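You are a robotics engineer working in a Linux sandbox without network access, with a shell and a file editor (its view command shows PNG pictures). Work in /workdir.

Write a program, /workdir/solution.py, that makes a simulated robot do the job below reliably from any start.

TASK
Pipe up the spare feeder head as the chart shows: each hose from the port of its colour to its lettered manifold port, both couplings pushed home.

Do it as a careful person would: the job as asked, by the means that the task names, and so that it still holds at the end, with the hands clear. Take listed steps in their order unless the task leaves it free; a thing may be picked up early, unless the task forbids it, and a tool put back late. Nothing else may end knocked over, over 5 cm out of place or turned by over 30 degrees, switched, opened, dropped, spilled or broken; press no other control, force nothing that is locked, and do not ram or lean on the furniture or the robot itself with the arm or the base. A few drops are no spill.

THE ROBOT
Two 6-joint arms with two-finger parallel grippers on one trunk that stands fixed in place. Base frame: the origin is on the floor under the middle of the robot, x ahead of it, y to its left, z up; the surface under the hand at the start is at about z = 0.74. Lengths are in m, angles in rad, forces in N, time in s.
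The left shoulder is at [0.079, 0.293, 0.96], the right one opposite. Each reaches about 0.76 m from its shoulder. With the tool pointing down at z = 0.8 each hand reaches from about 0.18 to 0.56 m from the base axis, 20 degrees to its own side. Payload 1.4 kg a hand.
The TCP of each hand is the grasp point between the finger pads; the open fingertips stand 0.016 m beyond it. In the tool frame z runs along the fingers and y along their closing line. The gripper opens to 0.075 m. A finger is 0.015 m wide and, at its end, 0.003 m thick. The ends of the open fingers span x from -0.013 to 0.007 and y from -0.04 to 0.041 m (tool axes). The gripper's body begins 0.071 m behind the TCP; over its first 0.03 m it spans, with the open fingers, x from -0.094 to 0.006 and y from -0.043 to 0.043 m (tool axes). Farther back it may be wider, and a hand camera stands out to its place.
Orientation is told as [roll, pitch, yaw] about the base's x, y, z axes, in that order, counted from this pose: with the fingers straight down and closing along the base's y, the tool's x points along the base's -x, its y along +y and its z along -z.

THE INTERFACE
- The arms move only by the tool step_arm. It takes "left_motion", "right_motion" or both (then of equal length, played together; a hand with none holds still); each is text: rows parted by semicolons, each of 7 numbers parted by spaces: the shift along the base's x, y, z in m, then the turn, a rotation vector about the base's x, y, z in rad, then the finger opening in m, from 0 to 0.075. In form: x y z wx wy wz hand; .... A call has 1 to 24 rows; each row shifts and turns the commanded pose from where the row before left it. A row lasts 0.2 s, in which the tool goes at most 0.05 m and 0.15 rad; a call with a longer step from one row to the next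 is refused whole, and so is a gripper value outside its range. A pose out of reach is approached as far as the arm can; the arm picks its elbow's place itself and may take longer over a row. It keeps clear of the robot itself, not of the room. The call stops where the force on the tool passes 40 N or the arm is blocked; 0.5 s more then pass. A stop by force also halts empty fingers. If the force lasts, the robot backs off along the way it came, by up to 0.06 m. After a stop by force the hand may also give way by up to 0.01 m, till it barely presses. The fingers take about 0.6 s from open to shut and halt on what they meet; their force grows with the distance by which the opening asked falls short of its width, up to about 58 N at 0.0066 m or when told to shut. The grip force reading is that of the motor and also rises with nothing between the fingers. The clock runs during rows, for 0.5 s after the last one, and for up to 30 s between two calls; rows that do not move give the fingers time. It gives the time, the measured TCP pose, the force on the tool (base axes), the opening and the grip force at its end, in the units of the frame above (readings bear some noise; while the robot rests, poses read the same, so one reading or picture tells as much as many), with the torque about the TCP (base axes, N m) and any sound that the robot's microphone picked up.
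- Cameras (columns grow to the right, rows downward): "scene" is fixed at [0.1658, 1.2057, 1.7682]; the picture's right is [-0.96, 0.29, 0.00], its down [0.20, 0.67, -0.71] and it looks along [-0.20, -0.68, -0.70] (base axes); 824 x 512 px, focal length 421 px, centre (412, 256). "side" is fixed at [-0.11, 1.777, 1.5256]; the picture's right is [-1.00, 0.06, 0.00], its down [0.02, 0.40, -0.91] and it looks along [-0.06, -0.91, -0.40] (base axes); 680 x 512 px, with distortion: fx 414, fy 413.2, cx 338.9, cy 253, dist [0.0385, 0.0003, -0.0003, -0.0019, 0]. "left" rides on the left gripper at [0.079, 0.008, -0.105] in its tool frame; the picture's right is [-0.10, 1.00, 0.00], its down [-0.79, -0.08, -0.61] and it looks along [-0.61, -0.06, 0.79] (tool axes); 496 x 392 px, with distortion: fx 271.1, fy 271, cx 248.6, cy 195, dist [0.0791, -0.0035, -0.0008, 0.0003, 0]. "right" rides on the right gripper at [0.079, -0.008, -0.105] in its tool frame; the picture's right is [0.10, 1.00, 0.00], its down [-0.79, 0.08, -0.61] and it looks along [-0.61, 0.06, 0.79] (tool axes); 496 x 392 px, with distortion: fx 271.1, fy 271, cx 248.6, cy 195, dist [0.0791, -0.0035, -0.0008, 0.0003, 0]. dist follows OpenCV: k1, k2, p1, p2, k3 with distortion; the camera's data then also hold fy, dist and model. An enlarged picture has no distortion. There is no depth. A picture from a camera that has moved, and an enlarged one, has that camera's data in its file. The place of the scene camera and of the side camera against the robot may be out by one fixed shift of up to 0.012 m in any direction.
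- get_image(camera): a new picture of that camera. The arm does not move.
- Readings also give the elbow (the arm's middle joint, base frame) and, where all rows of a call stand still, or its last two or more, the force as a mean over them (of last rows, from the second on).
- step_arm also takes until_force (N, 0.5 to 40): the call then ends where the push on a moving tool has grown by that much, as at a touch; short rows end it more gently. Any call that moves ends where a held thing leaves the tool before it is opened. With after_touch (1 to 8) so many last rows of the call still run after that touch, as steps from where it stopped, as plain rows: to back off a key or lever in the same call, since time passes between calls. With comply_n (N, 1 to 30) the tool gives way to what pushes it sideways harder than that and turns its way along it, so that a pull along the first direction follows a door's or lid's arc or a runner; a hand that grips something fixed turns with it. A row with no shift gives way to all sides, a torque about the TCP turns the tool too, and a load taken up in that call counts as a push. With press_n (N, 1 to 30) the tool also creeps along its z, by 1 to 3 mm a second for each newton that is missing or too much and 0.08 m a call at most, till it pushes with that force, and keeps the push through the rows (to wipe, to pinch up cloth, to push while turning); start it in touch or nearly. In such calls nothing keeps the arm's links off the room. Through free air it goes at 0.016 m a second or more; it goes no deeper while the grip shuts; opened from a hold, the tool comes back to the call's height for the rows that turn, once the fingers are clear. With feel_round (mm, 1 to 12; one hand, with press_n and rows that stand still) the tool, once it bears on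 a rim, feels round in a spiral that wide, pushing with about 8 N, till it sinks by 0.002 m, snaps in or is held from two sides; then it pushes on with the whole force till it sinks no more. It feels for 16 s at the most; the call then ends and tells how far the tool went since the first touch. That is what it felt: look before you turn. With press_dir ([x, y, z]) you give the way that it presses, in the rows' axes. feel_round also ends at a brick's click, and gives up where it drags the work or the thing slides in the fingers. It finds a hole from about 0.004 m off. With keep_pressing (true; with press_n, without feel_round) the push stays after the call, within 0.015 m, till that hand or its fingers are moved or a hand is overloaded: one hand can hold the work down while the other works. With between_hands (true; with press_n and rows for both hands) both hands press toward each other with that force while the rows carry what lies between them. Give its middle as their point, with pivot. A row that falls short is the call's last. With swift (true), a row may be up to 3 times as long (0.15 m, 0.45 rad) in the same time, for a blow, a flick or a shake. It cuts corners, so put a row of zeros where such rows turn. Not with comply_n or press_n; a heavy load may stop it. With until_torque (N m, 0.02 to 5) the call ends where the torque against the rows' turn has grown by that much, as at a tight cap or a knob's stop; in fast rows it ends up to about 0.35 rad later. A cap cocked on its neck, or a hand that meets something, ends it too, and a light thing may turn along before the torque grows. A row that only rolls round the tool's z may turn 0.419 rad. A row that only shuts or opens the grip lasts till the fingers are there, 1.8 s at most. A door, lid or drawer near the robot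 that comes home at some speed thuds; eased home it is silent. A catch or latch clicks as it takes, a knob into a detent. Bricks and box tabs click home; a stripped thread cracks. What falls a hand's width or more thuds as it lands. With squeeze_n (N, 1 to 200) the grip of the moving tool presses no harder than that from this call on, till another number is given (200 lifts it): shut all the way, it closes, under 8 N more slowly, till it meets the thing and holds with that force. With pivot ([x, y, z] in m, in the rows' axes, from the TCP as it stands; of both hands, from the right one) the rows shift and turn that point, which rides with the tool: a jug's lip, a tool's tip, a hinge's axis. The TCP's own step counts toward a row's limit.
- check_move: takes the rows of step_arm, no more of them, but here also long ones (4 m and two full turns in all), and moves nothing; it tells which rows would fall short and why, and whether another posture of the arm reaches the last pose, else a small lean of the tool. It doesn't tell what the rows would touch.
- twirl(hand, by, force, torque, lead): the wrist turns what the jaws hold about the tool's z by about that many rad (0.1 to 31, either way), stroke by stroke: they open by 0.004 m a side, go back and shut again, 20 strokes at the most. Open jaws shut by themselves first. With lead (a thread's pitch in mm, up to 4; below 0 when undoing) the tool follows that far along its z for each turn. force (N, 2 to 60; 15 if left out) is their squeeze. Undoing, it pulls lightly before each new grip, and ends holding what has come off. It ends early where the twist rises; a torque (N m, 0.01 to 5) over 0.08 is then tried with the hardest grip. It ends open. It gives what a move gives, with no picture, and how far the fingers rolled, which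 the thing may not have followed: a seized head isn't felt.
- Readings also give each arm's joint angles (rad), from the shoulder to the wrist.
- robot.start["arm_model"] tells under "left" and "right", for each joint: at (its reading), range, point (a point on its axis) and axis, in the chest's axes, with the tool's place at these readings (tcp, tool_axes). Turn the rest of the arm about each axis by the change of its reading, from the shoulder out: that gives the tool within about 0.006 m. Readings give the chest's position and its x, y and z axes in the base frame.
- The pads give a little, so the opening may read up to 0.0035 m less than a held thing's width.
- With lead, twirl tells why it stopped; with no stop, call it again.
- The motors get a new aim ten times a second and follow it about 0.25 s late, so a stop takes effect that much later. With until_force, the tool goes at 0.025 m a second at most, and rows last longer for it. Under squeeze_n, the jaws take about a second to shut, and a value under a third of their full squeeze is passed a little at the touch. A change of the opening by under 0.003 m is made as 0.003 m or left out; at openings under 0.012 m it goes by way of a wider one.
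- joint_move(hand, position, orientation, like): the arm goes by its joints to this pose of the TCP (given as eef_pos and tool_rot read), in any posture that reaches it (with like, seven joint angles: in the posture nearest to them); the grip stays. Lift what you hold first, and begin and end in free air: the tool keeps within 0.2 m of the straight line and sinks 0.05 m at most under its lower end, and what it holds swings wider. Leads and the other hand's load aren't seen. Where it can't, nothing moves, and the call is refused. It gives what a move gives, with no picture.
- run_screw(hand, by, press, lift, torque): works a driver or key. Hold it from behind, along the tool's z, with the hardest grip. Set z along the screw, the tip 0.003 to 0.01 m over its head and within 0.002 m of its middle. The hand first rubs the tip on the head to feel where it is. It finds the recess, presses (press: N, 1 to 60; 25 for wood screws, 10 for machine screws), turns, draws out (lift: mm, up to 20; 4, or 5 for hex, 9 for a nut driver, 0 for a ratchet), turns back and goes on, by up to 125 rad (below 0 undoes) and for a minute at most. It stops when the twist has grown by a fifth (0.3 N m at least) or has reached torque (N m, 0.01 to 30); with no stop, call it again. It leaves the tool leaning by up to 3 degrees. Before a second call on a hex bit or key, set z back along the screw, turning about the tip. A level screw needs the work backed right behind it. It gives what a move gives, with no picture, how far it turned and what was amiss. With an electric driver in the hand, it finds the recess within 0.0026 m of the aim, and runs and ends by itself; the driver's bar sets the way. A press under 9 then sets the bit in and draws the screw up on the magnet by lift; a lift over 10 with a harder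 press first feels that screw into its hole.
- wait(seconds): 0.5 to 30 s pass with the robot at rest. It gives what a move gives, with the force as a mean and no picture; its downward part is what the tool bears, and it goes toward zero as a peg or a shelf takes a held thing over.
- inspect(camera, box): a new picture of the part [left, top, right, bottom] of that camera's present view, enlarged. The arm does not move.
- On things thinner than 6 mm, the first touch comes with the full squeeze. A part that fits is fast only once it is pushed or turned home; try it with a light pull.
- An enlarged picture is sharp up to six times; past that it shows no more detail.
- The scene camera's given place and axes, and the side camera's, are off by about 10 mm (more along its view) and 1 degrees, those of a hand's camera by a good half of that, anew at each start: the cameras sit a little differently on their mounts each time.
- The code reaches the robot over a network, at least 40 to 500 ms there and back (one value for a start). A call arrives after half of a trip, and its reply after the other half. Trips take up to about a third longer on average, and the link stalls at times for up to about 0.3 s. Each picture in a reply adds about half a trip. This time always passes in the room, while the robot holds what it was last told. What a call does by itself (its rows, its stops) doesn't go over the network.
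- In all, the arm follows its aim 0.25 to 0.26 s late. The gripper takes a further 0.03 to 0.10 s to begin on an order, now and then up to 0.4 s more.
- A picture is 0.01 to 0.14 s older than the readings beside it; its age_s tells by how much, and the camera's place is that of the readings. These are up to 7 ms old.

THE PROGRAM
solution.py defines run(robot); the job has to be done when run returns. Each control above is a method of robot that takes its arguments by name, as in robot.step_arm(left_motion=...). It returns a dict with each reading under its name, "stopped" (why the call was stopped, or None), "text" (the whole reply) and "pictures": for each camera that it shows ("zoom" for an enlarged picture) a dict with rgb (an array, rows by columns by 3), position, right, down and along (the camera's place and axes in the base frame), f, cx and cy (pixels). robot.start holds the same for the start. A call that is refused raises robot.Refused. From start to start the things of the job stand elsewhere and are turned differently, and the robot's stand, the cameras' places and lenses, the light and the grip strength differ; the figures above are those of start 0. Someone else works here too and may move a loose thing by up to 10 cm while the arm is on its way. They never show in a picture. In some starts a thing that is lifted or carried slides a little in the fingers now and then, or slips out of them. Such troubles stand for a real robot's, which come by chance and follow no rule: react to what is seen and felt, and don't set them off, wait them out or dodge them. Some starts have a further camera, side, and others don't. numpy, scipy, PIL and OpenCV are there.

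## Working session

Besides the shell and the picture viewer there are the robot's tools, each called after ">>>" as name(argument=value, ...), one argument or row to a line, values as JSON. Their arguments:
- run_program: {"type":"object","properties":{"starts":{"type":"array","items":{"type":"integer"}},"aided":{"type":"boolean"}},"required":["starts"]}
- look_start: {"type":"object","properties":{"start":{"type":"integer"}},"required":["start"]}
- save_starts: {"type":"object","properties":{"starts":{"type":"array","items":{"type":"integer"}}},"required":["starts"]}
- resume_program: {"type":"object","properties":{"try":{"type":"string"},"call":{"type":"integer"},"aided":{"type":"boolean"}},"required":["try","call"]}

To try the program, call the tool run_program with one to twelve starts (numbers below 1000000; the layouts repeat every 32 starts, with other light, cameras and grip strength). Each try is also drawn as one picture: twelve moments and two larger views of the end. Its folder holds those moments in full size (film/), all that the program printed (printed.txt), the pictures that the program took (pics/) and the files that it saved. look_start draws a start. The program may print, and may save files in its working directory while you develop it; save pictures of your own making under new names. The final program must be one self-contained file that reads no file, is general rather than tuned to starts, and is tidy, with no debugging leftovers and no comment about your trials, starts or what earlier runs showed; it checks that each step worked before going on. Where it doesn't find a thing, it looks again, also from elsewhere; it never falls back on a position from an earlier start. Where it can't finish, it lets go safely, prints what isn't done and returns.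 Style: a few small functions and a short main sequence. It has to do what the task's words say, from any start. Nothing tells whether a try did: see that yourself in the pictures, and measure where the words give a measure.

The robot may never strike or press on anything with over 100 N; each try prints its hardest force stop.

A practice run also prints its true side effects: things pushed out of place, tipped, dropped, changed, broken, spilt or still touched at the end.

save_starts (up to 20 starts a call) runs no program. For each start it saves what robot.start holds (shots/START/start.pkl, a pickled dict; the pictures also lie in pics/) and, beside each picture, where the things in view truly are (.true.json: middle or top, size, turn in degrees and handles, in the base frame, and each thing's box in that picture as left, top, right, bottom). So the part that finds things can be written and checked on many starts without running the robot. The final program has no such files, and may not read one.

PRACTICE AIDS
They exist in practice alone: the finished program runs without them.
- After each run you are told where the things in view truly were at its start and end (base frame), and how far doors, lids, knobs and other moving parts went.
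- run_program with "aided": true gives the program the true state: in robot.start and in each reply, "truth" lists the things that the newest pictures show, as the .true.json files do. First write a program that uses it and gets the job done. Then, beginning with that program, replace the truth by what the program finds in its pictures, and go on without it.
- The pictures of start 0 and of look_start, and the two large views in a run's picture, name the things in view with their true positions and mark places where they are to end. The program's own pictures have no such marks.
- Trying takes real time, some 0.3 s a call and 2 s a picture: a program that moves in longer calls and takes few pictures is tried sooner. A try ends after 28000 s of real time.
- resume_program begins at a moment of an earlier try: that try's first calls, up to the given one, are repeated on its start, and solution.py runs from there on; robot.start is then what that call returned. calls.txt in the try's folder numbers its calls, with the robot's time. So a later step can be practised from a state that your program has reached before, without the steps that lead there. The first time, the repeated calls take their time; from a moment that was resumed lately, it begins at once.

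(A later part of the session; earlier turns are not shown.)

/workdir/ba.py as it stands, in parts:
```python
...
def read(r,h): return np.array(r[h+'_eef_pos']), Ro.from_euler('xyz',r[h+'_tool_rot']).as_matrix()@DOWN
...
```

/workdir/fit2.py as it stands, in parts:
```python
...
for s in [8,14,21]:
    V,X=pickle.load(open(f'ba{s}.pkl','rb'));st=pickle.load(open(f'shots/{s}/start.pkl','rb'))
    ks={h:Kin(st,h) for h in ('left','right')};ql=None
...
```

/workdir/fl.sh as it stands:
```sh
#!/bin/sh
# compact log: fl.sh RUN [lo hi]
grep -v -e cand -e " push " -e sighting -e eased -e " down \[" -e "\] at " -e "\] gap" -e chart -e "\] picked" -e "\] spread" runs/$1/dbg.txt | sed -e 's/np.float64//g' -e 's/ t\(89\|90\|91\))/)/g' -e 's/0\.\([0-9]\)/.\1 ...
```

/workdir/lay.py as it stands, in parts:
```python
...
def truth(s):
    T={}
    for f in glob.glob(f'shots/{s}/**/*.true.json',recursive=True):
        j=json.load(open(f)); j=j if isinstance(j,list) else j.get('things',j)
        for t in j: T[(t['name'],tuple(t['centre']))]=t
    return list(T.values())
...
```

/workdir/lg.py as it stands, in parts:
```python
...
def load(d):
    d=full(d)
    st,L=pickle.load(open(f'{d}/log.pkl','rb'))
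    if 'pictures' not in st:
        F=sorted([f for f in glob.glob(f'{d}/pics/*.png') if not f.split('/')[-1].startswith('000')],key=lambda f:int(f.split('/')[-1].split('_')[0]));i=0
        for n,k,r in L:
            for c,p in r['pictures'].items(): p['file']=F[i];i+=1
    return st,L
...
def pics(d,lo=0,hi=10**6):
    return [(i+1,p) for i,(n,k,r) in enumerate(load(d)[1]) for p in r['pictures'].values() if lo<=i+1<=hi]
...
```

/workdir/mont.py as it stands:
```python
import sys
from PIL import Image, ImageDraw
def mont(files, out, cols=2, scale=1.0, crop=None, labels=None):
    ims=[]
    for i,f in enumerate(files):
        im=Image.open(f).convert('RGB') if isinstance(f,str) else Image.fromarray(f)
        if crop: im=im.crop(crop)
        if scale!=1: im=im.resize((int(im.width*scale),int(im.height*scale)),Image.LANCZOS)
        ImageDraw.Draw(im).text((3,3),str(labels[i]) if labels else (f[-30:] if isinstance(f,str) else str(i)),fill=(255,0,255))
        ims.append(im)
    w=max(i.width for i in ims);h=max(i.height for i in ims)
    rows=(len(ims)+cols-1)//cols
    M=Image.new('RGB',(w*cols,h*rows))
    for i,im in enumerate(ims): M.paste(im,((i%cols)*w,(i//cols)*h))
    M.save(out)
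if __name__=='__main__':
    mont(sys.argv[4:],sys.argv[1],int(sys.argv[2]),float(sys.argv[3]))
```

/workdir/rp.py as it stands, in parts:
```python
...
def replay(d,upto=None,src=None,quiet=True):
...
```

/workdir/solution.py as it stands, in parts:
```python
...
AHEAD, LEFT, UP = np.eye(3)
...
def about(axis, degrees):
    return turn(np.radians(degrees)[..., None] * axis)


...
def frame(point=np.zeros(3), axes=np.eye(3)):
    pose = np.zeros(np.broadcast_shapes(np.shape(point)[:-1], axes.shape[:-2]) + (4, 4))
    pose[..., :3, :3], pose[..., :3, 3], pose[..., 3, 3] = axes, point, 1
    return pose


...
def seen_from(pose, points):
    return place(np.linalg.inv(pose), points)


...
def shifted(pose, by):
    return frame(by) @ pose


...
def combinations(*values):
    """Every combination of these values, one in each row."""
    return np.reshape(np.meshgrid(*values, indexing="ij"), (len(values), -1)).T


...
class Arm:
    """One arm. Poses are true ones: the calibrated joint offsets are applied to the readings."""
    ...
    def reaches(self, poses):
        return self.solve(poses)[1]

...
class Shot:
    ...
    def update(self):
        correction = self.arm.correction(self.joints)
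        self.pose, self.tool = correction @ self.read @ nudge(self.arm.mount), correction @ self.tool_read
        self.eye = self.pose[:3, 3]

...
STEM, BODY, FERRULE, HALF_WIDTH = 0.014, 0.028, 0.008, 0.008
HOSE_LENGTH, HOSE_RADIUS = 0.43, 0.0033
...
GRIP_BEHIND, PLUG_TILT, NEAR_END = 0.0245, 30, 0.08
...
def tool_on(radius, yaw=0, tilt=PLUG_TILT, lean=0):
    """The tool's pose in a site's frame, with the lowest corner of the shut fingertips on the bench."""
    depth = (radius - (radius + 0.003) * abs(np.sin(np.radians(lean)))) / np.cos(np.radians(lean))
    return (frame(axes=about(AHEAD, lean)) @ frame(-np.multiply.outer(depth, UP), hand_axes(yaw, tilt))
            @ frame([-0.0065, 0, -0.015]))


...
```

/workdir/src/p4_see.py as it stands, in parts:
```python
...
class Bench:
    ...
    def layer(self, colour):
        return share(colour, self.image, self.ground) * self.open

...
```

```bash
cd /workdir && ./fl.sh 027_start8 | grep -v -e "close L" -e "close R" -e "\] spot" | cut -c1-130
```

```text
[51] find red L c.53 s.025 [.675 .394] h-8 +1 PLUG (.676 .460 8 h-4) (.671 .400 8 h-4)
[63] sight fit .35 ring .84 hold [.1 -.9 -1.8 .8 -9.5 .4] port [-0. -.8 1.7]
[67] set down .0154 None (.334 .566 8 h93) (.445 .544 9 h77)
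[71] find red L c.44 s.025 [.456 .529] h73 +1 PLUG (.334 .566 8 h93) (.444 .544 8 h76)
[83] sight fit .71 ring .83 hold [4. .2 -1.6 -0. .1 -.1] port [-0. -.7 1.6]
[101] find red L c.02 s.025 [.382 .174] h45 -1 PLUG (.381 .189 8 h47) (.467 .032 40 h0)
[110] sight fit .69 ring .76 hold [2.3 .2 -1.8 -.1 -1.3 1.1] port [0. 1.2 -1.2]
[120] sight fit .70 ring .79 hold [2.6 .1 -1.6 0. -1.1 .7] port [0. .8 -1.6]
[136] find blue L c1.61 s.288 [.626 .243] h60 -1 (.644 .054 8 h-100) (.585 .064 8 h-100)
[147] set down .005 None (.435 .426 9 h-64) (.426 .405 9 h-58)
[152] find blue L c1.01 s.072 [.429 .464] h-65 -1 (.437 .425 8 h-65) (.425 .409 8 h-50)
[162] set down .0051 None (.336 .548 13 h79 t85) (.401 .559 8 h86)
[166] find blue L c.05 s.025 [.415 .54 ] h81 +1 PLUG (.331 .553 8 h88) (.401 .557 8 h85)
[178] sight fit .69 ring .85 hold [3.2 -0. -1.7 -.3 -.1 -.1] port [-0. -1.1 3.4]
[196] find blue None (.331 .166 10 h65 t86) (.467 -.058 40 h0)
[198] find blue None (.331 .166 10 h65 t86) (.467 -.058 40 h0)
[200] find blue L c.25 s.025 [.335 .149] h63 -1 PLUG (.331 .166 10 h65 t86) (.467 -.058 40 h0)
[209] sight fit .59 ring .78 hold [5.1 -.1 -3. 1.4 -4.8 -.6] port [0. .8 -.6]
[227] find green L c1.01 s.234 [.479 .577] h48 -1 (.670 .565 8 h-10) (.661 .506 8 h-9)
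[237] set down .0051 None (.484 .547 8 h11) (.488 .481 8 h9)
[241] find green L c1.01 s.054 [.465 .469] h11 +1 (.484 .547 8 h11) (.488 .481 8 h9)
[251] set down .005 None (.516 .533 8 h1) (.497 .452 18 h2)
[255] find green L c1.01 s.054 [.422 .453] h-5 +1 (.515 .533 8 h1) (.500 .443 8 h-10)
[265] set down .0053 None (.564 .456 8 h-23) (.550 .441 10 h-9 t82)
[269] find green L c1.01 s.054 [.422 .459] h-11 +1 (.564 .456 8 h-23) (.551 .439 8 h-8)
[279] set down .0051 None (.604 .481 9 h-10) (.602 .462 9 h3 t87)
[283] find green L c1.01 s.054 [.504 .498] h-26 -1 (.604 .481 8 h-10) (.602 .461 8 h4)
[293] set down .0051 None (.571 .494 9 h174) (.567 .469 12 h142 t101)
[297] find green L c1.01 s.072 [.493 .503] h-7 +1 (.571 .493 9 h173 t88) (.567 .469 11 h142 t100)
[307] set down .005 None (.530 .452 10 h-178 t82) (.540 .501 9 h178)
[311] find green L c1.01 s.025 [.541 .497] h-2 -1 (.533 .450 9 h-179) (.539 .501 9 h177 t92)
[321] set down .016 None (.458 .350 9 h141) (.498 .507 19 h-178 t92)
[325] find green L c.61 s.025 [.458 .356] h-40 +1 PLUG (.458 .350 9 h141) (.502 .504 10 h-178 t94)
[335] set down .0154 None (.492 .503 14 h-180 t92) (.476 .665 10 h-151 t94)
[339] find green L c1.01 s.072 [.438 .634] h26 -1 (.495 .501 9 h170 t93) (.475 .662 10 h-154 t94)
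[349] set down .0053 None (.489 .475 9 h-33) (.497 .507 10 h1 t82)
[353] find green L c.62 s.025 [.498 .502] h-1 +1 PLUG (.489 .474 9 h-34) (.497 .506 9 h0 t85)
[365] sight fit .68 ring .79 hold [2.5 .2 -1.1 -.2 .5 .1] port [-0. -1. 2.4]
[383] find green L c1.04 s.072 [.38 .019] h69 +1 (.467 -.013 40 h0) (.385 .085 24 h72 t85)
[390] set down .005 None (.467 -.013 40 h0) (.395 .111 22 h-62 t85)
[394] find green L c.27 s.025 [.392 .1 ] h68 +1 PLUG (.467 -.012 40 h0) (.386 .116 11 h66 t76)
[403] sight fit .35 ring .79 hold [2. .1 2.6 -.7 4.4 -.3] port [-0. -.5 .4]
[404] set down .0162 None (.467 -.012 40 h0) (.391 .105 15 h18 t75)
[408] find green L c.25 s.025 [.389 .098] h65 -1 PLUG (.467 -.012 40 h0) (.383 .115 11 h64 t76)
[417] sight fit .58 ring .79 hold [3.9 .3 -6.1 -.4 -14.4 -.8] port [-0. -.6 .5]
[435] find white R c2.51 s.072 [.607 -.286] h-5 +1 (.669 -.216 8 h-3) (.666 -.276 8 h-3)
[445] set down .005 None (.490 -.214 8 h-43) (.433 -.253 16 h-44 t87)
[451] find white L c1.01 s.234 [.323 -.137] h130 -1 (.490 -.214 8 h-43) (.434 -.258 8 h-47)
[462] set down .0051 None (.488 .484 8 h-7) (.478 .443 9 h-1)
[466] find white L c.02 s.025 [.49 .48] h-5 +1 PLUG (.488 .484 8 h-7) (.478 .442 8 h-1)
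[478] sight fit .62 ring .75 hold [6.9 .3 -1.7 -.1 -.9 -.2] port [-0. -0. -0.]
[494] find white L c.02 s.025 [.307 .24 ] h81 -1 PLUG (.467 .128 40 h0) (.298 .257 8 h104)
[504] sight fit .65 ring .84 hold [4.9 0. -2.1 -.7 -.1 .4] port [0. .7 -1.4]
[514] sight fit .65 ring .86 hold [5. .1 -2. -.7 -.1 .3] port [0. 2. -1.7]
[529] find yellow L c2.54 s.252 [.48 -.149] h-92 +1 (.637 -.005 8 h-9) (.628 -.064 8 h-9)
[531] close None
[533] find yellow R c2.77 s.198 [.518 -.166] h35 -1 (.637 -.005 8 h-9) (.628 -.064 8 h-9)
[544] set down .0051 None (.523 -.154 10 h-71 t94) (.453 -.199 9 h-82)
[548] find yellow L c1.01 s.270 [.355 -.081] h162 +1 (.524 -.154 9 h-70) (.454 -.198 8 h-80)
[559] set down .0051 None (.456 .615 9 h4) (.468 .555 8 h5)
[563] find yellow L c1.06 s.054 [.434 .606] h21 -1 (.456 .615 9 h4) (.468 .555 8 h3)
[573] set down .005 None (.496 .508 15 h0) (.583 .393 9 h-163 t88)
[577] find yellow None (.589 .484 13 h-110 t67) (.558 .402 9 h-166)
[579] find yellow L c1.21 s.162 [.442 .447] h-51 +1 (.589 .484 13 h-110 t67) (.558 .402 9 h-166)
[589] set down .005 None (.411 .594 15 h-40 t61) (.487 .456 10 h-147 t85)
[593] find yellow L c.80 s.025 [.439 .585] h130 +1 PLUG (.414 .594 13 h-48 t68) (.487 .457 10 h-147 t84)
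[595] close None
[597] find yellow L c1.01 s.072 [.456 .543] h83 +1 (.414 .594 13 h-48 t68) (.487 .457 10 h-147 t84)
[607] set down .0038 None (.487 .454 19 h-106 t54) (.490 .431 8 h-180)
[611] find yellow L c.02 s.025 [.48 .428] h-4 +1 PLUG (.496 .452 13 h-138 t68) (.480 .430 9 h178)
[613] close None
[615] find yellow L c1.01 s.288 [.359 .508] h99 -1 (.496 .452 13 h-138 t68) (.480 .430 9 h178)
[625] set down .0048 None (.500 .539 14 h-118 t62) (.478 .513 9 h-166)
[630] find yellow L c.02 s.025 [.429 .506] h-11 +1 PLUG (.498 .538 13 h-122 t67) (.478 .512 8 h-165)
[636] bad width .0051
[640] find yellow L c.87 s.025 [.504 .534] h68 +1 PLUG (.490 .548 13 h-112 t66) (.478 .520 8 h-160)
[642] close None
[644] find yellow L c1.01 s.288 [.35 .574] h142 -1 (.490 .548 13 h-112 t66) (.478 .520 8 h-160)
[653] set down .0051 None (.423 .563 9 h-57) (.291 .329 11 h-154 t82)
[657] find yellow None (.433 .538 12 h-38 t102) (.312 .346 12 h166 t100)
[659] find yellow L c1.04 s.054 [.478 .503] h109 +1 (.433 .538 12 h-38 t102) (.312 .346 12 h166 t100)
[669] set down .0053 None (.500 .456 17 h-168 t99) (.526 .497 12 h-173 t101)
[673] find yellow L c.02 s.025 [.53 .498] h0 +1 PLUG (.506 .453 9 h-174 t86) (.527 .504 9 h-176)
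[685] sight fit .66 ring .73 hold [7.5 .3 -1.8 -.3 .1 -.2] port [0. 1.2 -.8]
[701] find yellow None (.182 .323 -109 h-143 t61) (.467 .217 40 h-180)
[703] find yellow None (.182 .323 -109 h-143 t61) (.467 .217 40 h-180)
[705] find yellow None (.182 .323 -109 h-143 t61) (.467 .217 40 h-180)
[709] unplugged .0158 pop None
[713] set down .0158 None (.337 .656 12 h74 t102) (.497 .451 17 h-179)
[717] find yellow L c1.01 s.054 [.353 .618] h107 -1 (.329 .655 12 h89 t100) (.438 .433 12 h-131 t100)
[727] set down .005 None (.495 .510 22 h-8 t103) (.582 .381 10 h176 t94)
[743] real 2705 cpu 113
```

```bash
cd /workdir && ./fl.sh 027_start2 | grep -v -e "close L" -e "close R" -e "\] spot" | cut -c1-130; echo; ./fl.sh 027_start19 0 420| grep -v -e "close L" -e "close R" -e "\] spot" | cut -c1-130
```

```text
[52] find red L c1.01 s.072 [.494 .6 ] h1 +1 (.619 .558 9 h-30) (.624 .587 10 h2 t85)
[62] set down .005 None (.462 .680 9 h-94 t92) (.443 .654 9 h-105)
[66] find red L c3.02 s.144 [.427 .783] h61 -1 (.457 .669 9 h-84 t92) (.432 .668 10 h-96 t94)
[72] bad width .0
[76] find red None (.457 .669 9 h-84 t92) (.432 .668 10 h-96 t94)
[78] find red L c1.01 s.234 [.415 .475] h149 -1 (.457 .669 9 h-84 t92) (.432 .668 10 h-96 t94)
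[88] set down .005 None (.399 .435 11 h121 t100) (.374 .422 9 h85)
[93] find red L c1.01 s.234 [.34 .638] h-15 -1 (.399 .435 11 h121 t99) (.377 .422 9 h89 t88)
[103] set down .0052 None (.484 .604 14 h-151 t97) (.476 .631 15 h-164 t95)
[107] find red L c1.01 s.072 [.408 .627] h18 -1 (.486 .606 12 h-150 t93) (.476 .632 15 h-165 t97)
[117] set down .005 None (.476 .520 9 h-41 t92) (.495 .558 15 h-4)
[121] find red L c.65 s.025 [.466 .564] h-3 +1 PLUG (.476 .512 9 h-41) (.493 .551 11 h-3 t87)
[133] sight fit .72 ring .72 hold [6.7 .3 -.6 -.6 -3.4 .2] port [0. -.7 .5]
[151] find red L c.02 s.025 [.354 .248] h50 -1 PLUG (.372 .249 8 h49) (.467 .083 40 h0)
[160] sight fit .69 ring .72 hold [5. .1 -.2 -.4 -.7 -0. ] port [-0. 1.6 -.7]
[177] find blue L c1.25 s.072 [.629 .126] h-76 -1 (.644 .052 8 h-80) (.585 .041 8 h-80)
[187] set down .0048 None (.500 .556 14 h-4 t94) (.504 .536 9 h3 t92)
[191] find blue L c1.01 s.072 [.439 .577] h-10 -1 (.499 .556 13 h-7 t94) (.504 .536 9 h3 t92)
[201] set down .0052 None (.444 .498 19 h-61 t95) (.464 .506 10 h-32 t94)
[205] find blue L c1.01 s.252 [.297 .664] h61 -1 (.433 .491 10 h-70 t85) (.458 .500 9 h-34)
[215] set down .0052 None (.521 .611 9 h-1) (.550 .516 8 h-17)
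[219] find blue L c1.01 s.054 [.402 .619] h2 -1 (.522 .611 10 h-1 t88) (.537 .520 8 h-6)
[229] set down .005 None (.564 .551 9 h172 t88) (.537 .506 10 h128 t95)
[233] find blue L c.19 s.025 [.535 .567] h-5 +1 PLUG (.564 .549 9 h171 t88) (.537 .506 9 h128 t92)
[245] sight fit .45 ring .85 hold [4.5 .2 4.1 .7 6.6 .2] port [0. -.9 1.5]
[250] set down .0156 None (.498 .501 10 h179) (.475 .648 9 h-153 t92)
[254] find blue L c.02 s.025 [.47 .516] h-3 +1 PLUG (.500 .501 10 h174 t94) (.475 .648 9 h-153 t92)
[266] sight fit .66 ring .76 hold [7.8 .1 -.5 .2 4.4 0. ] port [0. -1. 1.7]
[284] find blue L c.02 s.025 [.318 .199] h64 -1 PLUG (.467 -.007 40 h-180) (.331 .203 9 h-117)
[293] sight fit .63 ring .72 hold [7.5 -.5 -.7 2.3 -.7 -.2] port [-0. .5 -.3]
[310] find green L c.11 s.025 [.614 .501] h-30 +1 PLUG (.657 .511 8 h-43) (.637 .479 8 h-34)
[322] sight fit .56 ring .73 hold [1.2 -.1 5. .6 0. -.7] port [0. -.9 .8]
[343] find green L c.15 s.025 [.412 .181] h21 -1 PLUG (.431 .175 10 h19 t83) (.467 .038 40 h-1)
[352] sight fit .55 ring .76 hold [4.6 -.1 .5 1.5 -6.2 .5] port [0. -.5 -.1]
[371] find white L c1.92 s.288 [.491 -.157] h-131 +1 (.679 -.132 8 h11) (.690 -.191 8 h11)
[379] bad width .0
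[385] find white L c1.98 s.252 [.484 -.189] h-93 +1 (.681 -.132 8 h12) (.690 -.191 8 h12)
[393] bad width .0
[399] find white L c2.18 s.108 [.543 -.149] h12 -1 (.682 -.133 8 h13) (.691 -.192 8 h14)
[412] set down .0046 None (.553 .536 9 h84) (.539 .518 8 h-3)
[416] find white L c.02 s.025 [.501 .573] h10 +1 PLUG (.526 .560 9 h-170) (.511 .507 10 h151 t97)
[418] close None
[420] find white L c1.01 s.054 [.463 .539] h-26 -1 (.526 .560 9 h-170) (.511 .507 10 h151 t97)
[430] set down .0048 None (.474 .640 8 h-135) (.501 .559 14 h178 t96)
[434] find white L c.02 s.025 [.45 .646] h49 +1 PLUG (.474 .639 9 h-134) (.501 .559 10 h178 t97)
[446] sight fit .52 ring .70 hold [6.4 .2 1.1 .4 1.8 .4] port [0. -.1 -.4]
[450] set down .016 None (.492 .502 15 h179 t92) (.472 .654 9 h-153 t92)
[454] find white L c.02 s.025 [.445 .664] h29 +1 PLUG (.495 .501 10 h171 t94) (.471 .654 9 h-154 t93)
[466] sight fit .53 ring .71 hold [8.1 .5 1. .5 1.4 -.1] port [0. -.3 -.5]
[488] find white L c.02 s.025 [.312 .297] h81 -1 PLUG (.324 .302 9 h-103 t88) (.465 .178 40 h179)
[490] close None
[492] find white L c.84 s.025 [.313 .297] h82 -1 PLUG (.324 .302 9 h-103 t88) (.465 .178 40 h179)
[494] close None
[496] find white L c1.63 s.025 [.313 .297] h82 -1 PLUG (.324 .302 9 h-103 t88) (.465 .178 40 h179)
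[498] close None
[500] find white L c1.92 s.054 [.31 .267] h89 -1 (.324 .302 9 h-103 t88) (.465 .178 40 h179)
[507] set down .005 None (.360 .351 17 h-141 t85) (.465 .178 40 h179)
[513] unplugged .016 pop None
[517] set down .016 None (.510 .454 9 h179 t92) (.499 .504 19 h178)
[521] find white L c.60 s.025 [.485 .467] h-0 +1 PLUG (.510 .454 9 h179 t93) (.503 .504 10 h179 t94)
[531] set down .0164 None (.494 .504 12 h-180 t94) (.365 .702 10 h-112 t93)
[535] find white L c1.01 s.054 [.332 .678] h69 -1 (.494 .506 9 h177 t93) (.364 .702 10 h-112 t94)
[545] set down .005 None (.519 .492 9 h178 t93) (.502 .559 14 h-179 t95)
[549] find white None (.518 .492 9 h178 t93) (.505 .565 10 h-173 t93)
[551] find white L c.09 s.025 [.494 .505] h0 +1 PLUG (.518 .492 9 h178 t93) (.505 .565 10 h-173 t93)
[563] sight fit .48 ring .73 hold [6.7 .6 4.1 -1.2 2.6 .3] port [-0. .1 -.3]
[567] set down .0164 None (.496 .504 14 h-180 t94) (.461 .653 9 h-148 t92)
[571] find white L c.02 s.025 [.435 .662] h32 +1 PLUG (.498 .503 9 h173 t92) (.461 .653 9 h-148 t92)
[583] sight fit .52 ring .70 hold [7.8 .3 1. .4 2.2 .2] port [-0. .1 -.2]
[606] find yellow L c.02 s.025 [.474 -.104] h-17 +1 PLUG (.503 -.060 8 h-19) (.482 -.116 8 h-20)
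[619] sight fit .64 ring .71 hold [7.5 .1 .7 .6 .8 -0. ] port [-0. 1.4 -.7]
[637] find yellow L c.02 s.025 [.368 .42 ] h43 -1 PLUG (.388 .419 8 h43) (.467 .268 40 h0)
[646] sight fit .69 ring .74 hold [6.4 -.1 -1.2 -.3 -.3 .2] port [-0. .4 -.2]
[674] real 2471 cpu 103

[53] find red L c1.02 s.252 [.403 .329] h110 -1 (.594 .422 9 h12) (.607 .363 9 h13)
[60] set down .0 stopped in row 10 (left hand): the held thing left the tool; the commanded pose is now the measured (.578 .409 9 
[64] find red L c1.02 s.054 [.407 .345] h-34 +1 (.578 .409 9 h12) (.569 .332 12 h1 t72)
[70] bad width .0
[74] find red L c1.01 s.270 [.382 .328] h145 -1 (.571 .405 9 h12) (.574 .333 18 h2 t78)
[83] set down .005 None (.399 .530 10 h71 t93) (.455 .527 11 h71 t100)
[87] find red L c1.01 s.054 [.383 .481] h61 -1 (.400 .533 10 h70 t93) (.452 .523 11 h73 t98)
[97] set down .005 None (.422 .361 14 h-70) (.460 .395 11 h-31 t97)
[101] find red L c.09 s.025 [.41 .356] h-72 +1 PLUG (.420 .360 9 h-71) (.460 .395 11 h-31 t97)
[113] sight fit .65 ring .81 hold [7.2 -.6 -1.8 3.4 .4 -.1] port [-0. -.8 .5]
[131] find red L c.29 s.025 [.381 .078] h50 -1 PLUG (.467 .033 40 h1) (.408 .103 9 h56 t93)
[140] sight fit .63 ring .73 hold [6.9 -.1 -1.3 -.4 2.6 -.7] port [0. .9 -.9]
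[157] find blue L c1.37 s.162 [.611 .226] h-78 -1 (.642 .100 8 h-82) (.583 .091 8 h-82)
[164] set down .0 stopped in row 7 (left hand): the held thing left the tool; the commanded pose is now the measured o (.648 .120 
[168] find blue L c1.27 s.054 [.636 .135] h-93 -1 (.648 .120 8 h-98) (.595 .123 8 h-95)
[178] set down .0048 None (.506 .556 14 h165 t98) (.498 .532 12 h137 t104)
[182] find blue L c1.04 s.054 [.366 .567] h158 -1 (.509 .557 9 h169) (.498 .529 11 h138 t100)
[192] set down .005 None (.310 .429 9 h45) (.328 .420 10 h36 t94)
[196] find blue L c1.31 s.054 [.358 .431] h-148 -1 (.311 .431 10 h50 t94) (.328 .420 9 h35 t93)
[206] set down .005 None (.488 .404 10 h-71) (.416 .366 10 h-74 t85)
[210] find blue L c.11 s.025 [.407 .365] h-70 +1 PLUG (.488 .404 10 h-71 t88) (.418 .370 8 h-67)
[222] sight fit .67 ring .82 hold [5.6 -.1 -.6 .9 .1 .1] port [-0. -.8 2. ]
[240] find blue L c1.14 s.072 [.319 .136] h25 -1 (.385 .177 9 h33 t85) (.467 -.058 40 h0)
[247] set down .0053 None (.377 .157 30 h37) (.467 -.058 40 h0)
[251] find blue L c1.03 s.072 [.324 .117] h28 -1 (.388 .162 9 h37 t85) (.467 -.057 40 h0)
[258] set down .0056 None (.377 .150 28 h35) (.467 -.057 40 h0)
[262] find blue L c1.11 s.072 [.319 .107] h23 -1 (.386 .150 9 h33 t85) (.467 -.057 40 h0)
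[269] set down .0056 None (.374 .141 24 h34) (.467 -.057 40 h0)
[273] find blue L c1.05 s.072 [.314 .103] h24 -1 (.383 .143 9 h31 t86) (.467 -.057 40 h0)
[280] set down .0056 None (.373 .135 20 h30 t86) (.467 -.057 40 h0)
[286] unplugged .016 pop None
[291] set down .016 None (.363 .636 8 h70) (.476 .534 17 h47 t87)
[295] find blue L c1.01 s.054 [.35 .584] h63 -1 (.363 .636 8 h70) (.478 .535 8 h45)
[305] set down .005 None (.384 .561 14 h63 t86) (.450 .553 8 h78)
[309] find blue L c1.01 s.025 [.372 .543] h75 -1 (.373 .571 8 h77) (.450 .553 8 h78)
[319] set down .016 None (.383 .557 13 h63) (.537 .503 9 h48)
[323] find blue L c1.01 s.054 [.377 .511] h74 -1 (.385 .566 8 h82) (.536 .502 9 h48)
[333] set down .005 None (.517 .538 14 h3) (.546 .516 9 h25 t87)
[337] find blue L c1.01 s.252 [.329 .459] h-69 +1 (.527 .557 8 h15) (.546 .516 9 h26 t87)
[347] set down .0053 None (.419 .531 8 h50) (.473 .486 9 h57 t87)
[351] find blue L c.91 s.025 [.465 .46 ] h60 +1 PLUG (.419 .531 8 h50) (.474 .486 9 h58 t87)
[363] sight fit .67 ring .83 hold [4.2 -0. 2.7 -.3 -3.7 .1] port [-0. -.6 2. ]
[381] find blue L c1.26 s.072 [.333 .135] h26 -1 (.398 .181 9 h37 t86) (.467 -.058 39 h0 t92)
[388] set down .0056 None (.397 .151 33 h29 t92) (.467 -.057 39 h0 t92)
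[392] find green L c1.01 s.288 [.483 .46 ] h-141 +1 (.596 .582 8 h21) (.610 .564 8 h33)
[401] set down .0053 None (.497 .545 10 h-136 t93) (.464 .535 9 h-143)
[405] find green L c1.01 s.072 [.417 .486] h34 -1 (.496 .545 10 h-135 t94) (.464 .536 10 h-144 t94)
[415] set down .005 None (.535 .553 8 h26) (.515 .506 10 h21 t84)
[419] find green L c1.01 s.025 [.507 .489] h-9 -1 (.535 .553 8 h49) (.520 .508 11 h87 t78)
```

```bash
cd /workdir && cat lg.py rp.py
```

```text
import pickle,glob,json,types,numpy as np,cv2
from mont import mont
np.set_printoptions(precision=4,suppress=True,linewidth=200)
def full(d):
    d=str(d)
    g=glob.glob(f'runs/{d}')or glob.glob(f'runs/{d}_*'); return g[0]
def load(d):
    d=full(d)
    st,L=pickle.load(open(f'{d}/log.pkl','rb'))
    if 'pictures' not in st:
        F=sorted([f for f in glob.glob(f'{d}/pics/*.png') if not f.split('/')[-1].startswith('000')],key=lambda f:int(f.split('/')[-1].split('_')[0]));i=0
        for n,k,r in L:
            for c,p in r['pictures'].items(): p['file']=F[i];i+=1
    return st,L
def img(p): return cv2.imread(p['file'])[...,::-1].copy() if 'file' in p else cv2.imdecode(np.frombuffer(p['png'],np.uint8),1)
def pics(d,lo=0,hi=10**6):
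    return [(i+1,p) for i,(n,k,r) in enumerate(load(d)[1]) for p in r['pictures'].values() if lo<=i+1<=hi]
def show(d,lo=0,hi=10**6,cols=4,scale=1,only=None,out='v/a.png'):
    P=[p for p in pics(d,lo,hi) if only is None or p[0] in only];mont([img(f) for i,f in P],out,cols,scale,labels=[i for i,f in P])
def shots(d,G,cal=None):
    "yield (call number, Shot, reply) ; G = namespace with Arm, Shot"
    st,L=load(d);rb=types.SimpleNamespace(start=st);A={h:G['Arm'](rb,h) for h in ('left','right')}
    if cal:
        for a,(o,m) in zip(A.values(),cal): a.offsets,a.mount=o,m
    for i,(n,k,r) in enumerate(L):
        if 'left_eef_pos' in r:
            for a in A.values(): a.take(r)
        for p in r['pictures'].values():
            if k.get('camera') in A:
                s=G['Shot'](A[k['camera']],{**p,'rgb':img(p)});s.width=A[k['camera']].width
                yield i+1,s,r
if __name__=='__main__':
    import sys
    a=sys.argv
    show(a[1],int(a[2]),int(a[3]),int(a[4]) if len(a)>4 else 4,float(a[5]) if len(a)>5 else 0.8)
"""offline replay: runs solution code against a log; keeps all Shots by call number"""
import pickle,numpy as np,cv2,glob,os,sys
from lg import full
from mont import mont
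np.set_printoptions(precision=4,suppress=True,linewidth=200)
class End(BaseException): pass
def replay(d,upto=None,src=None,quiet=True):
    d=full(d);st,L=pickle.load(open(d+'/log.pkl','rb'))
    code=open(src or d+'/solution.py').read()
    code=code[:code.index('# ================= DEV ONLY')]
    G={};log=[];last={}
    def un(y):
        x=dict(y);x['pictures']={c:{**p,'rgb':cv2.imdecode(np.frombuffer(p['png'],np.uint8),1)} for c,p in y.get('pictures',{}).items()};return x
    class R:
        start=un(st)
        class Refused(Exception): pass
        def __getattr__(s,n):
            def call(**k):
                if len(log)>=(upto or len(L)): raise End()
                e=L[len(log)]
                if e[0]!=n: print('diverged',len(log)+1,e[0],n); raise End()
                log.append(e);x=un(e[2]);last.update(x);return x
            return call
    import pickle as _pk
    G.update(dbg=(lambda *a:None) if quiet else (lambda *a:print('[%d]'%len(log),*a)),_LAST=last,_LOG=log,_pk=_pk)
    exec(compile(code,d+'/solution.py','exec'),G)
    S={};keep={}
    for cname in ('Calibration','Job'):
        if cname in G:
            def wrap(cname=cname,old=G[cname].__init__):
                def init(s,*a,**k): keep[cname]=s;old(s,*a,**k)
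                return init
            G[cname].__init__=wrap()
    old=G['Shot'].__init__
    def init(s,*a,**k): old(s,*a,**k);S[len(log)]=s;s.truth=log[-1][2].get('truth');s.width=s.arm.width
    G['Shot'].__init__=init
    try: G['run'](R())
    except End: pass
    except Exception as e: print('replay exception',repr(e))
    G['Shot'].__init__=old
    return G,S,keep,L
```

```bash
cd /workdir
cat > mm.py <<'E'
import sys,lg
from mont import mont
def mm(spec,cols=4,scale=0.7,flip=True,out='v/a.png'):
    I=[];Lb=[]
    for run,calls in spec:
        P=dict(lg.pics(run))
        for c in calls:
            im=lg.img(P[c]);I.append(im[::-1,::-1].copy() if flip else im);Lb.append('%s:%d'%(run.split('start')[-1],c))
    mont(I,out,cols,scale,labels=Lb)
if __name__=='__main__':
    spec=[]
    for a in sys.argv[3:]:
        r,c=a.split(':');spec.append((r,[int(x) for x in c.split(',')]))
    mm(spec,int(sys.argv[1]),float(sys.argv[2]))
E
python mm.py 3 1 027_start19:131,240,381 027_start0:205,526 027_start14:120
```

```text
(no output)
```

View /workdir/v/a.png

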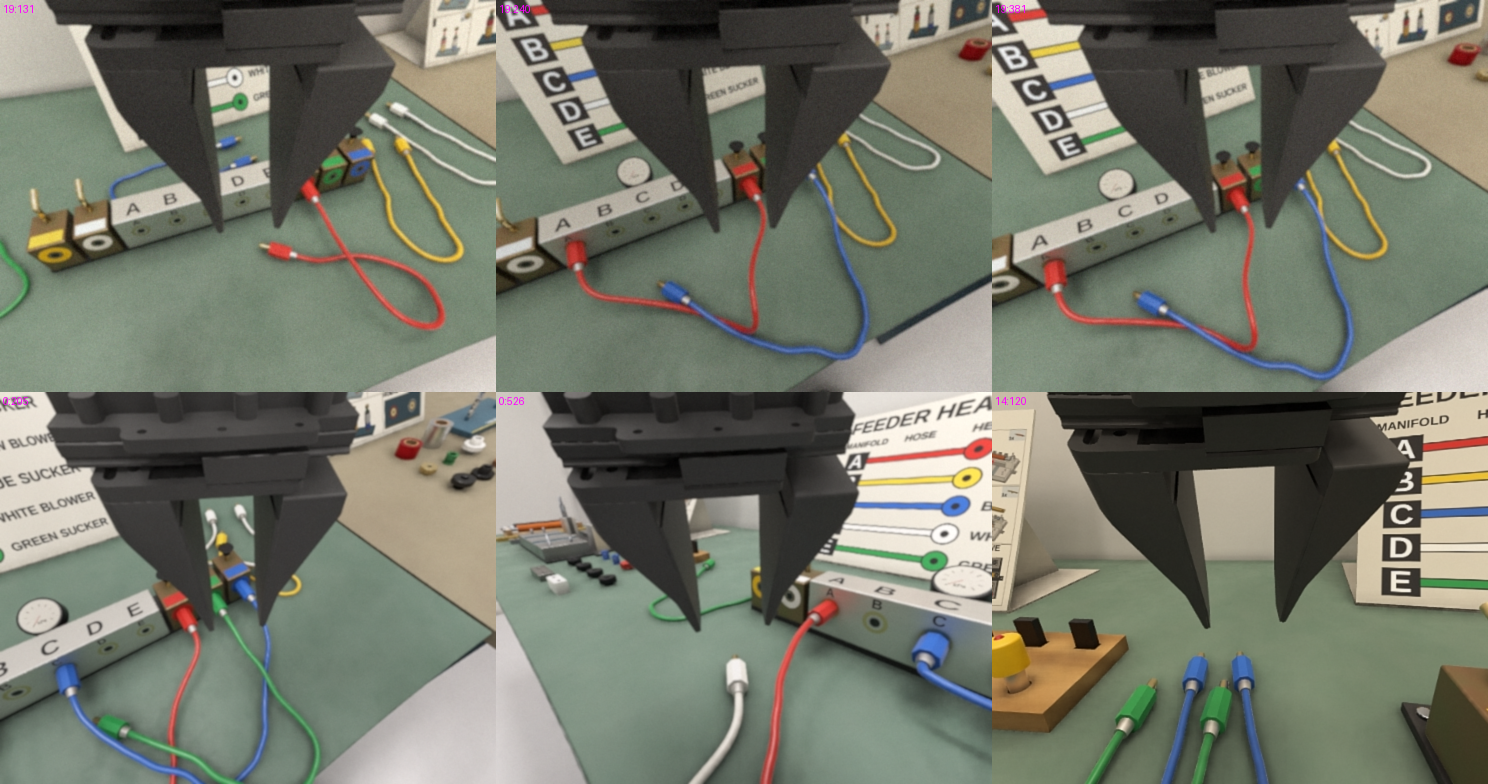

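```bash
cd /workdir && cat lay.py | head -30; python - <<'E'
import json,glob,collections
names=collections.Counter()
for s in range(32):
    T={}
    for f in glob.glob(f'shots/{s}/pics/*.true.json'):
        d=json.load(open(f))
        for t in (d if isinstance(d,list) else d.get('things',[])): T[(t['name'],tuple(round(v,2) for v in t.get('centre',t.get('top',[0,0]))[:2]))]=t
    for k in T: names[k[0]]+=1
    if s in(2,8): print([k for k in T if 'coupling' not in k[0] and 'hose' not in k[0]])
print(names)
E
```

```text
import json,glob,numpy as np,cv2
from mont import mont
COL=dict(red=(220,0,0),green=(0,160,0),blue=(0,0,255),yellow=(220,180,0),white=(110,110,110))
def truth(s):
    T={}
    for f in glob.glob(f'shots/{s}/**/*.true.json',recursive=True):
        j=json.load(open(f)); j=j if isinstance(j,list) else j.get('things',j)
        for t in j: T[(t['name'],tuple(t['centre']))]=t
    return list(T.values())
if __name__=='__main__':
    ims=[];Z=[]
    for s in range(32):
        im=np.full((190,330,3),255,np.uint8)
        px=lambda p:(int((0.8-p[1])*250),int((0.9-p[0])*250))
        cv2.line(im,px((0.23,1)),px((0.23,-1)),(0,0,0),1)
        for c,r in (((0.06,0.3),0.61),((0.06,-0.3),0.61)): cv2.circle(im,px(c),int(r*250),(220,220,220),1)
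        T=truth(s);z={}
        for c,col in COL.items():
            C=[t for t in T if t['name']==c+' coupling'];H=[t for t in T if t['name']==c+' hose']
            z[c]=int(1000*H[0]['centre'][2]-744) if H else -1
            e=[]
            for t in C:
                a=np.radians(t['yaw']+90);d=np.array([np.cos(a),np.sin(a)]);p=np.array(t['centre'][:2])
                cv2.line(im,px(p+d*0.02),px(p-d*0.02),col,3);cv2.line(im,px(p),px(p-d*0.2),col,1);e.append(p-d*0.2)
            if len(e)==2: cv2.line(im,px(e[0]),px(e[1]),col,1)
        for t in T:
            if 'coupling' not in t['name'] and 'hose' not in t['name']: cv2.circle(im,px(t['centre']),4,(200,0,200),1)
        cv2.putText(im,' '.join('%s%d'%(c[0],v) for c,v in z.items()),(40,185),0,0.45,(0,0,0),1)
        ims.append(im)
    mont(ims,'v/a.png',5,1,labels=list(range(32)))
[('end cone', (0.48, -0.56))]
[('end cone', (0.48, -0.6))]
Counter({'green coupling': 64, 'red coupling': 64, 'blue coupling': 64, 'yellow coupling': 64, 'white coupling': 64, 'green hose': 32, 'red hose': 32, 'blue hose': 32, 'yellow hose': 32, 'white hose': 32, 'end cone': 20, 'jogger pad': 11, 'thumb nut': 1})
```

```bash
cd /workdir && sed -i 's/G.update(dbg=/G.update(desc=lambda *a:"",tru=lambda *a:"",tip_truth=lambda *a:"",dbg=/' rp.py && cat > mos.py <<'E'
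from rp import *
import pickle
I=[]
for s in (14,8,2):
    G,S,keep,L=replay('027_start%d'%s,50)
    b=keep['Job'].bench
    im=np.uint8(np.clip(b.image*110,0,255))*b.known[...,None]
    im[b.tall>0.5,0]=200
    I.append(np.ascontiguousarray(im[::-1,::-1]))
    if s==14: I.append(np.ascontiguousarray(np.uint8(np.dstack([b.layer('white')*255]*3))[::-1,::-1]))
mont(I,'v/a.png',2,0.85)
E
time python mos.py
```

```text
real	0m26.081s
user	0m24.931s
sys	0m1.749s
```

View /workdir/v/a.png

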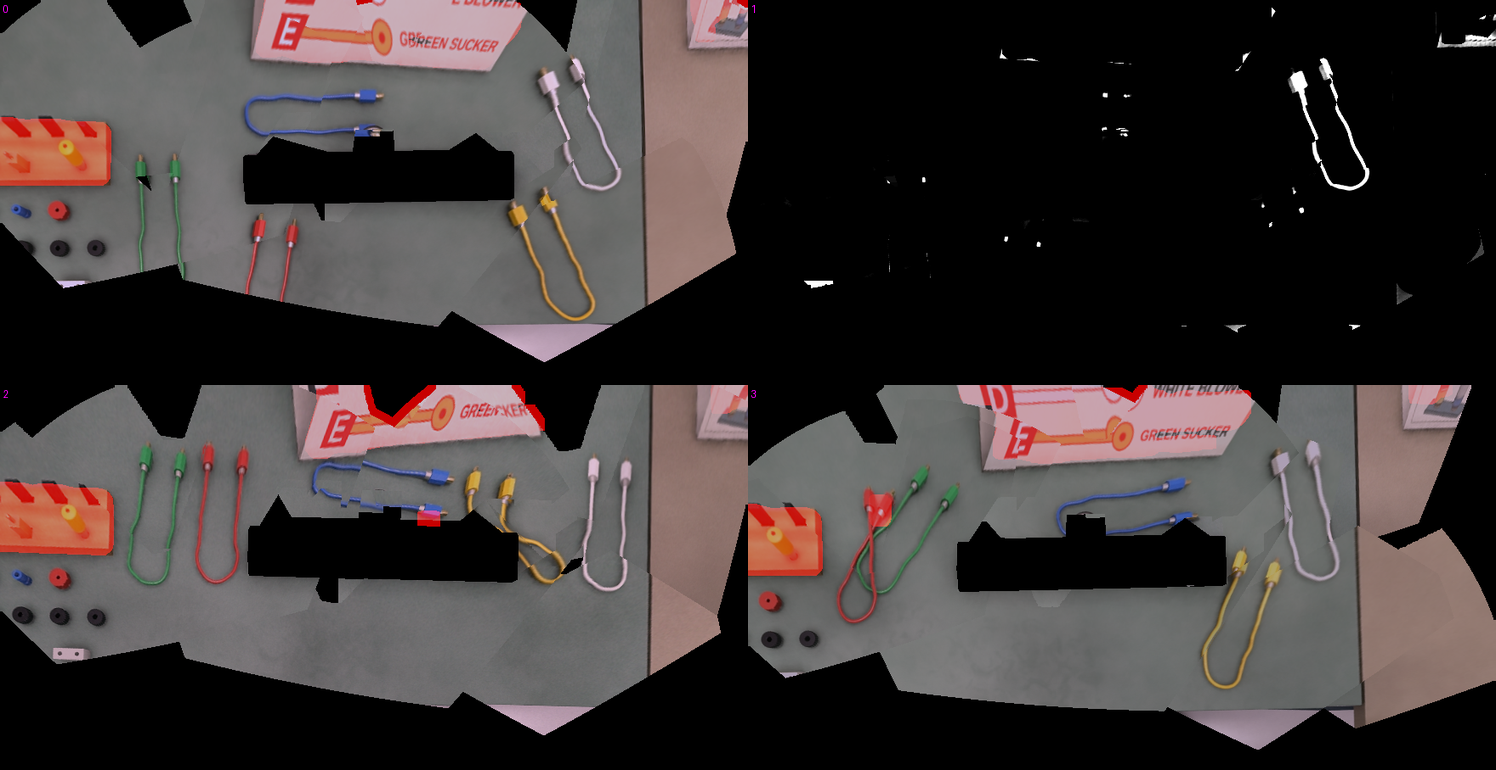

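```bash
cd /workdir && cat > st.py <<'E'
import numpy as np,pickle,types,collections
from lay import truth
code=open('solution.py').read();G={'dbg':lambda*a:0};exec(code[:code.index('# ================= DEV ONLY')],G);globals().update(G)
tot=collections.defaultdict(list)
for s in range(32):
    rb=types.SimpleNamespace(start=pickle.load(open(f'shots/{s}/start.pkl','rb')))
    A=[Arm(rb,'left'),Arm(rb,'right')];T=truth(s)
    for c in ('yellow','white','red','blue','green'):
        C=[t for t in T if t['name']==c+' coupling']
        P=[frame([*t['centre'][:2],0.748],about(UP,t['yaw']+90))@frame([0.011,0,0]) for t in C]
        if seen_from(P[0],P[1][:3,3])[1]>0:P=P[::-1]
        L,R=P
        def plug(p): return A[0].reaches(shifted(p@frame(-AHEAD*GRIP_BEHIND)@tool_on(HALF_WIDTH,0,30,np.array([-12,0,12.])),UP*-0.008)).any()
        def hold(p,b):
            y,t,l=combinations([0,180],[0,15,30,38],[-12,0,12]).T
            return ''.join(a.side[0] for a in A if a.reaches(shifted(p@frame([-b,0,-0.005])@tool_on(HOSE_RADIUS,y,t,l),UP*-0.008)).any())
        r='P' if plug(L) else 'L'+hold(L,0.072) if hold(L,0.072) else 'R'+hold(R,0.072) if hold(R,0.072) else 'far' if hold(L,0.2) or hold(R,0.2) else 'bend'
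        tot[c].append(r)
for c,v in tot.items(): print(c,dict(collections.Counter(v)),[i for i,r in enumerate(v) if r in('far','bend')])
E
python st.py
```

```text
yellow {'Llr': 17, 'P': 10, 'Lr': 5} []
white {'Lr': 19, 'Llr': 8, 'P': 4, 'bend': 1} [22]
red {'P': 31, 'Ll': 1} []
blue {'Rl': 17, 'Ll': 11, 'P': 3, 'Rlr': 1} []
green {'P': 17, 'Ll': 12, 'far': 1, 'Rl': 2} [6]
```

```bash
cd /workdir && python mm.py 4 0.75 027_start0:214,241,580,723 027_start14:354,364 027_start8:63 027_start2:245; awk -F'[][]' '$2>=569 && $2<=597' runs/027_start0/dbg.txt | cut -c1-120 | grep -v cand | head -30
```

```text
[569] sight fit 0.52 ring 0.75 hold [ 6.3  0.2  3.8 -0.3 -0.1  0. ] port [-0.  -0.2 -0. ]
[571] at 5 [-11.6   1.9  -4.7] (0.443 0.129 0.774 h-1 t88)
[572] push 0 tip [-10.7   2.4  -5.1] depth -10.7 [-5.8  0.6 -0.8] None False 
[573] push 3 tip [-0.8 -0.  -0.3] depth -1.6 [-4.7 -0.4  0.8] None False 
[574] push 3 tip [-0.1  0.2 -3.8] depth -0.9 [-11.3   1.3   2.8] None False 
[575] push 6 tip [ 0.8  0.2 -4.8] depth -0.8 [-10.8   0.    2.8] None False 
[576] push 9 tip [ 1.8  0.5 -4.8] depth -0.7 [-18.3   1.3   2.8] None False 
[577] eased [-3.1 -2.6  0.1] 
[580] sight fit 0.54 ring 0.69 hold [ 8.   0.2  3.2 -1.7 -0.7 -0.1] port [0.  0.4 0. ]
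[582] at 5 [-6.5 -1.   1.4] (0.451 0.126 0.779 h0 t90)
[583] push 0 tip [-5.2 -0.1  0.9] depth -5.2 [-3.9  0.7  0. ] None False 
[584] push 3 tip [-0.5  1.4  2.6] depth -1.3 [-7.7  0.4  1.8] None False 
[585] push 3 tip [-0.2  1.6  2.4] depth -1.0 [-8.9  0.2  3.5] None False 
[586] push 6 tip [2.2 1.8 3.1] depth 0.5 [-8.2 -0.3  4.2] None False 
[587] push 6 tip [2.2 1.7 3.2] depth 0.6 [-10.3   0.9   1.3] None False 
[588] push 9 tip [3.9 1.8 3.6] depth 1.4 [-13.8   2.3   0.7] None False 
[589] push 12 tip [7.8 2.2 4.8] depth 4.5 [-14.3   1.1  -0.9] None False 
[590] push 12 tip [8.2 2.5 4.1] depth 4.9 [-16.6   1.3   0.9] None False 
[591] push 15 tip [9.6 2.3 5.2] depth 5.6 [-17.2   1.5  -1.1] None False 
[592] push 19 tip [10.1  2.7  4.6] depth 6.0 [-17.   -0.5   3.1] None False 
[593] push 23 tip [3.  1.1 1.6] depth -1.1 [-4.8 -1.1  5.1] stopped in row 6 (left hand): the arm was blocked; the comma
[594] eased [-1.7 -1.6  2.9] 
[597] sight fit 0.59 ring 0.71 hold [ 8.3  0.6  3.2 -3.  -0.3 -0.2] port [ 0.   0.  -0.2]
```

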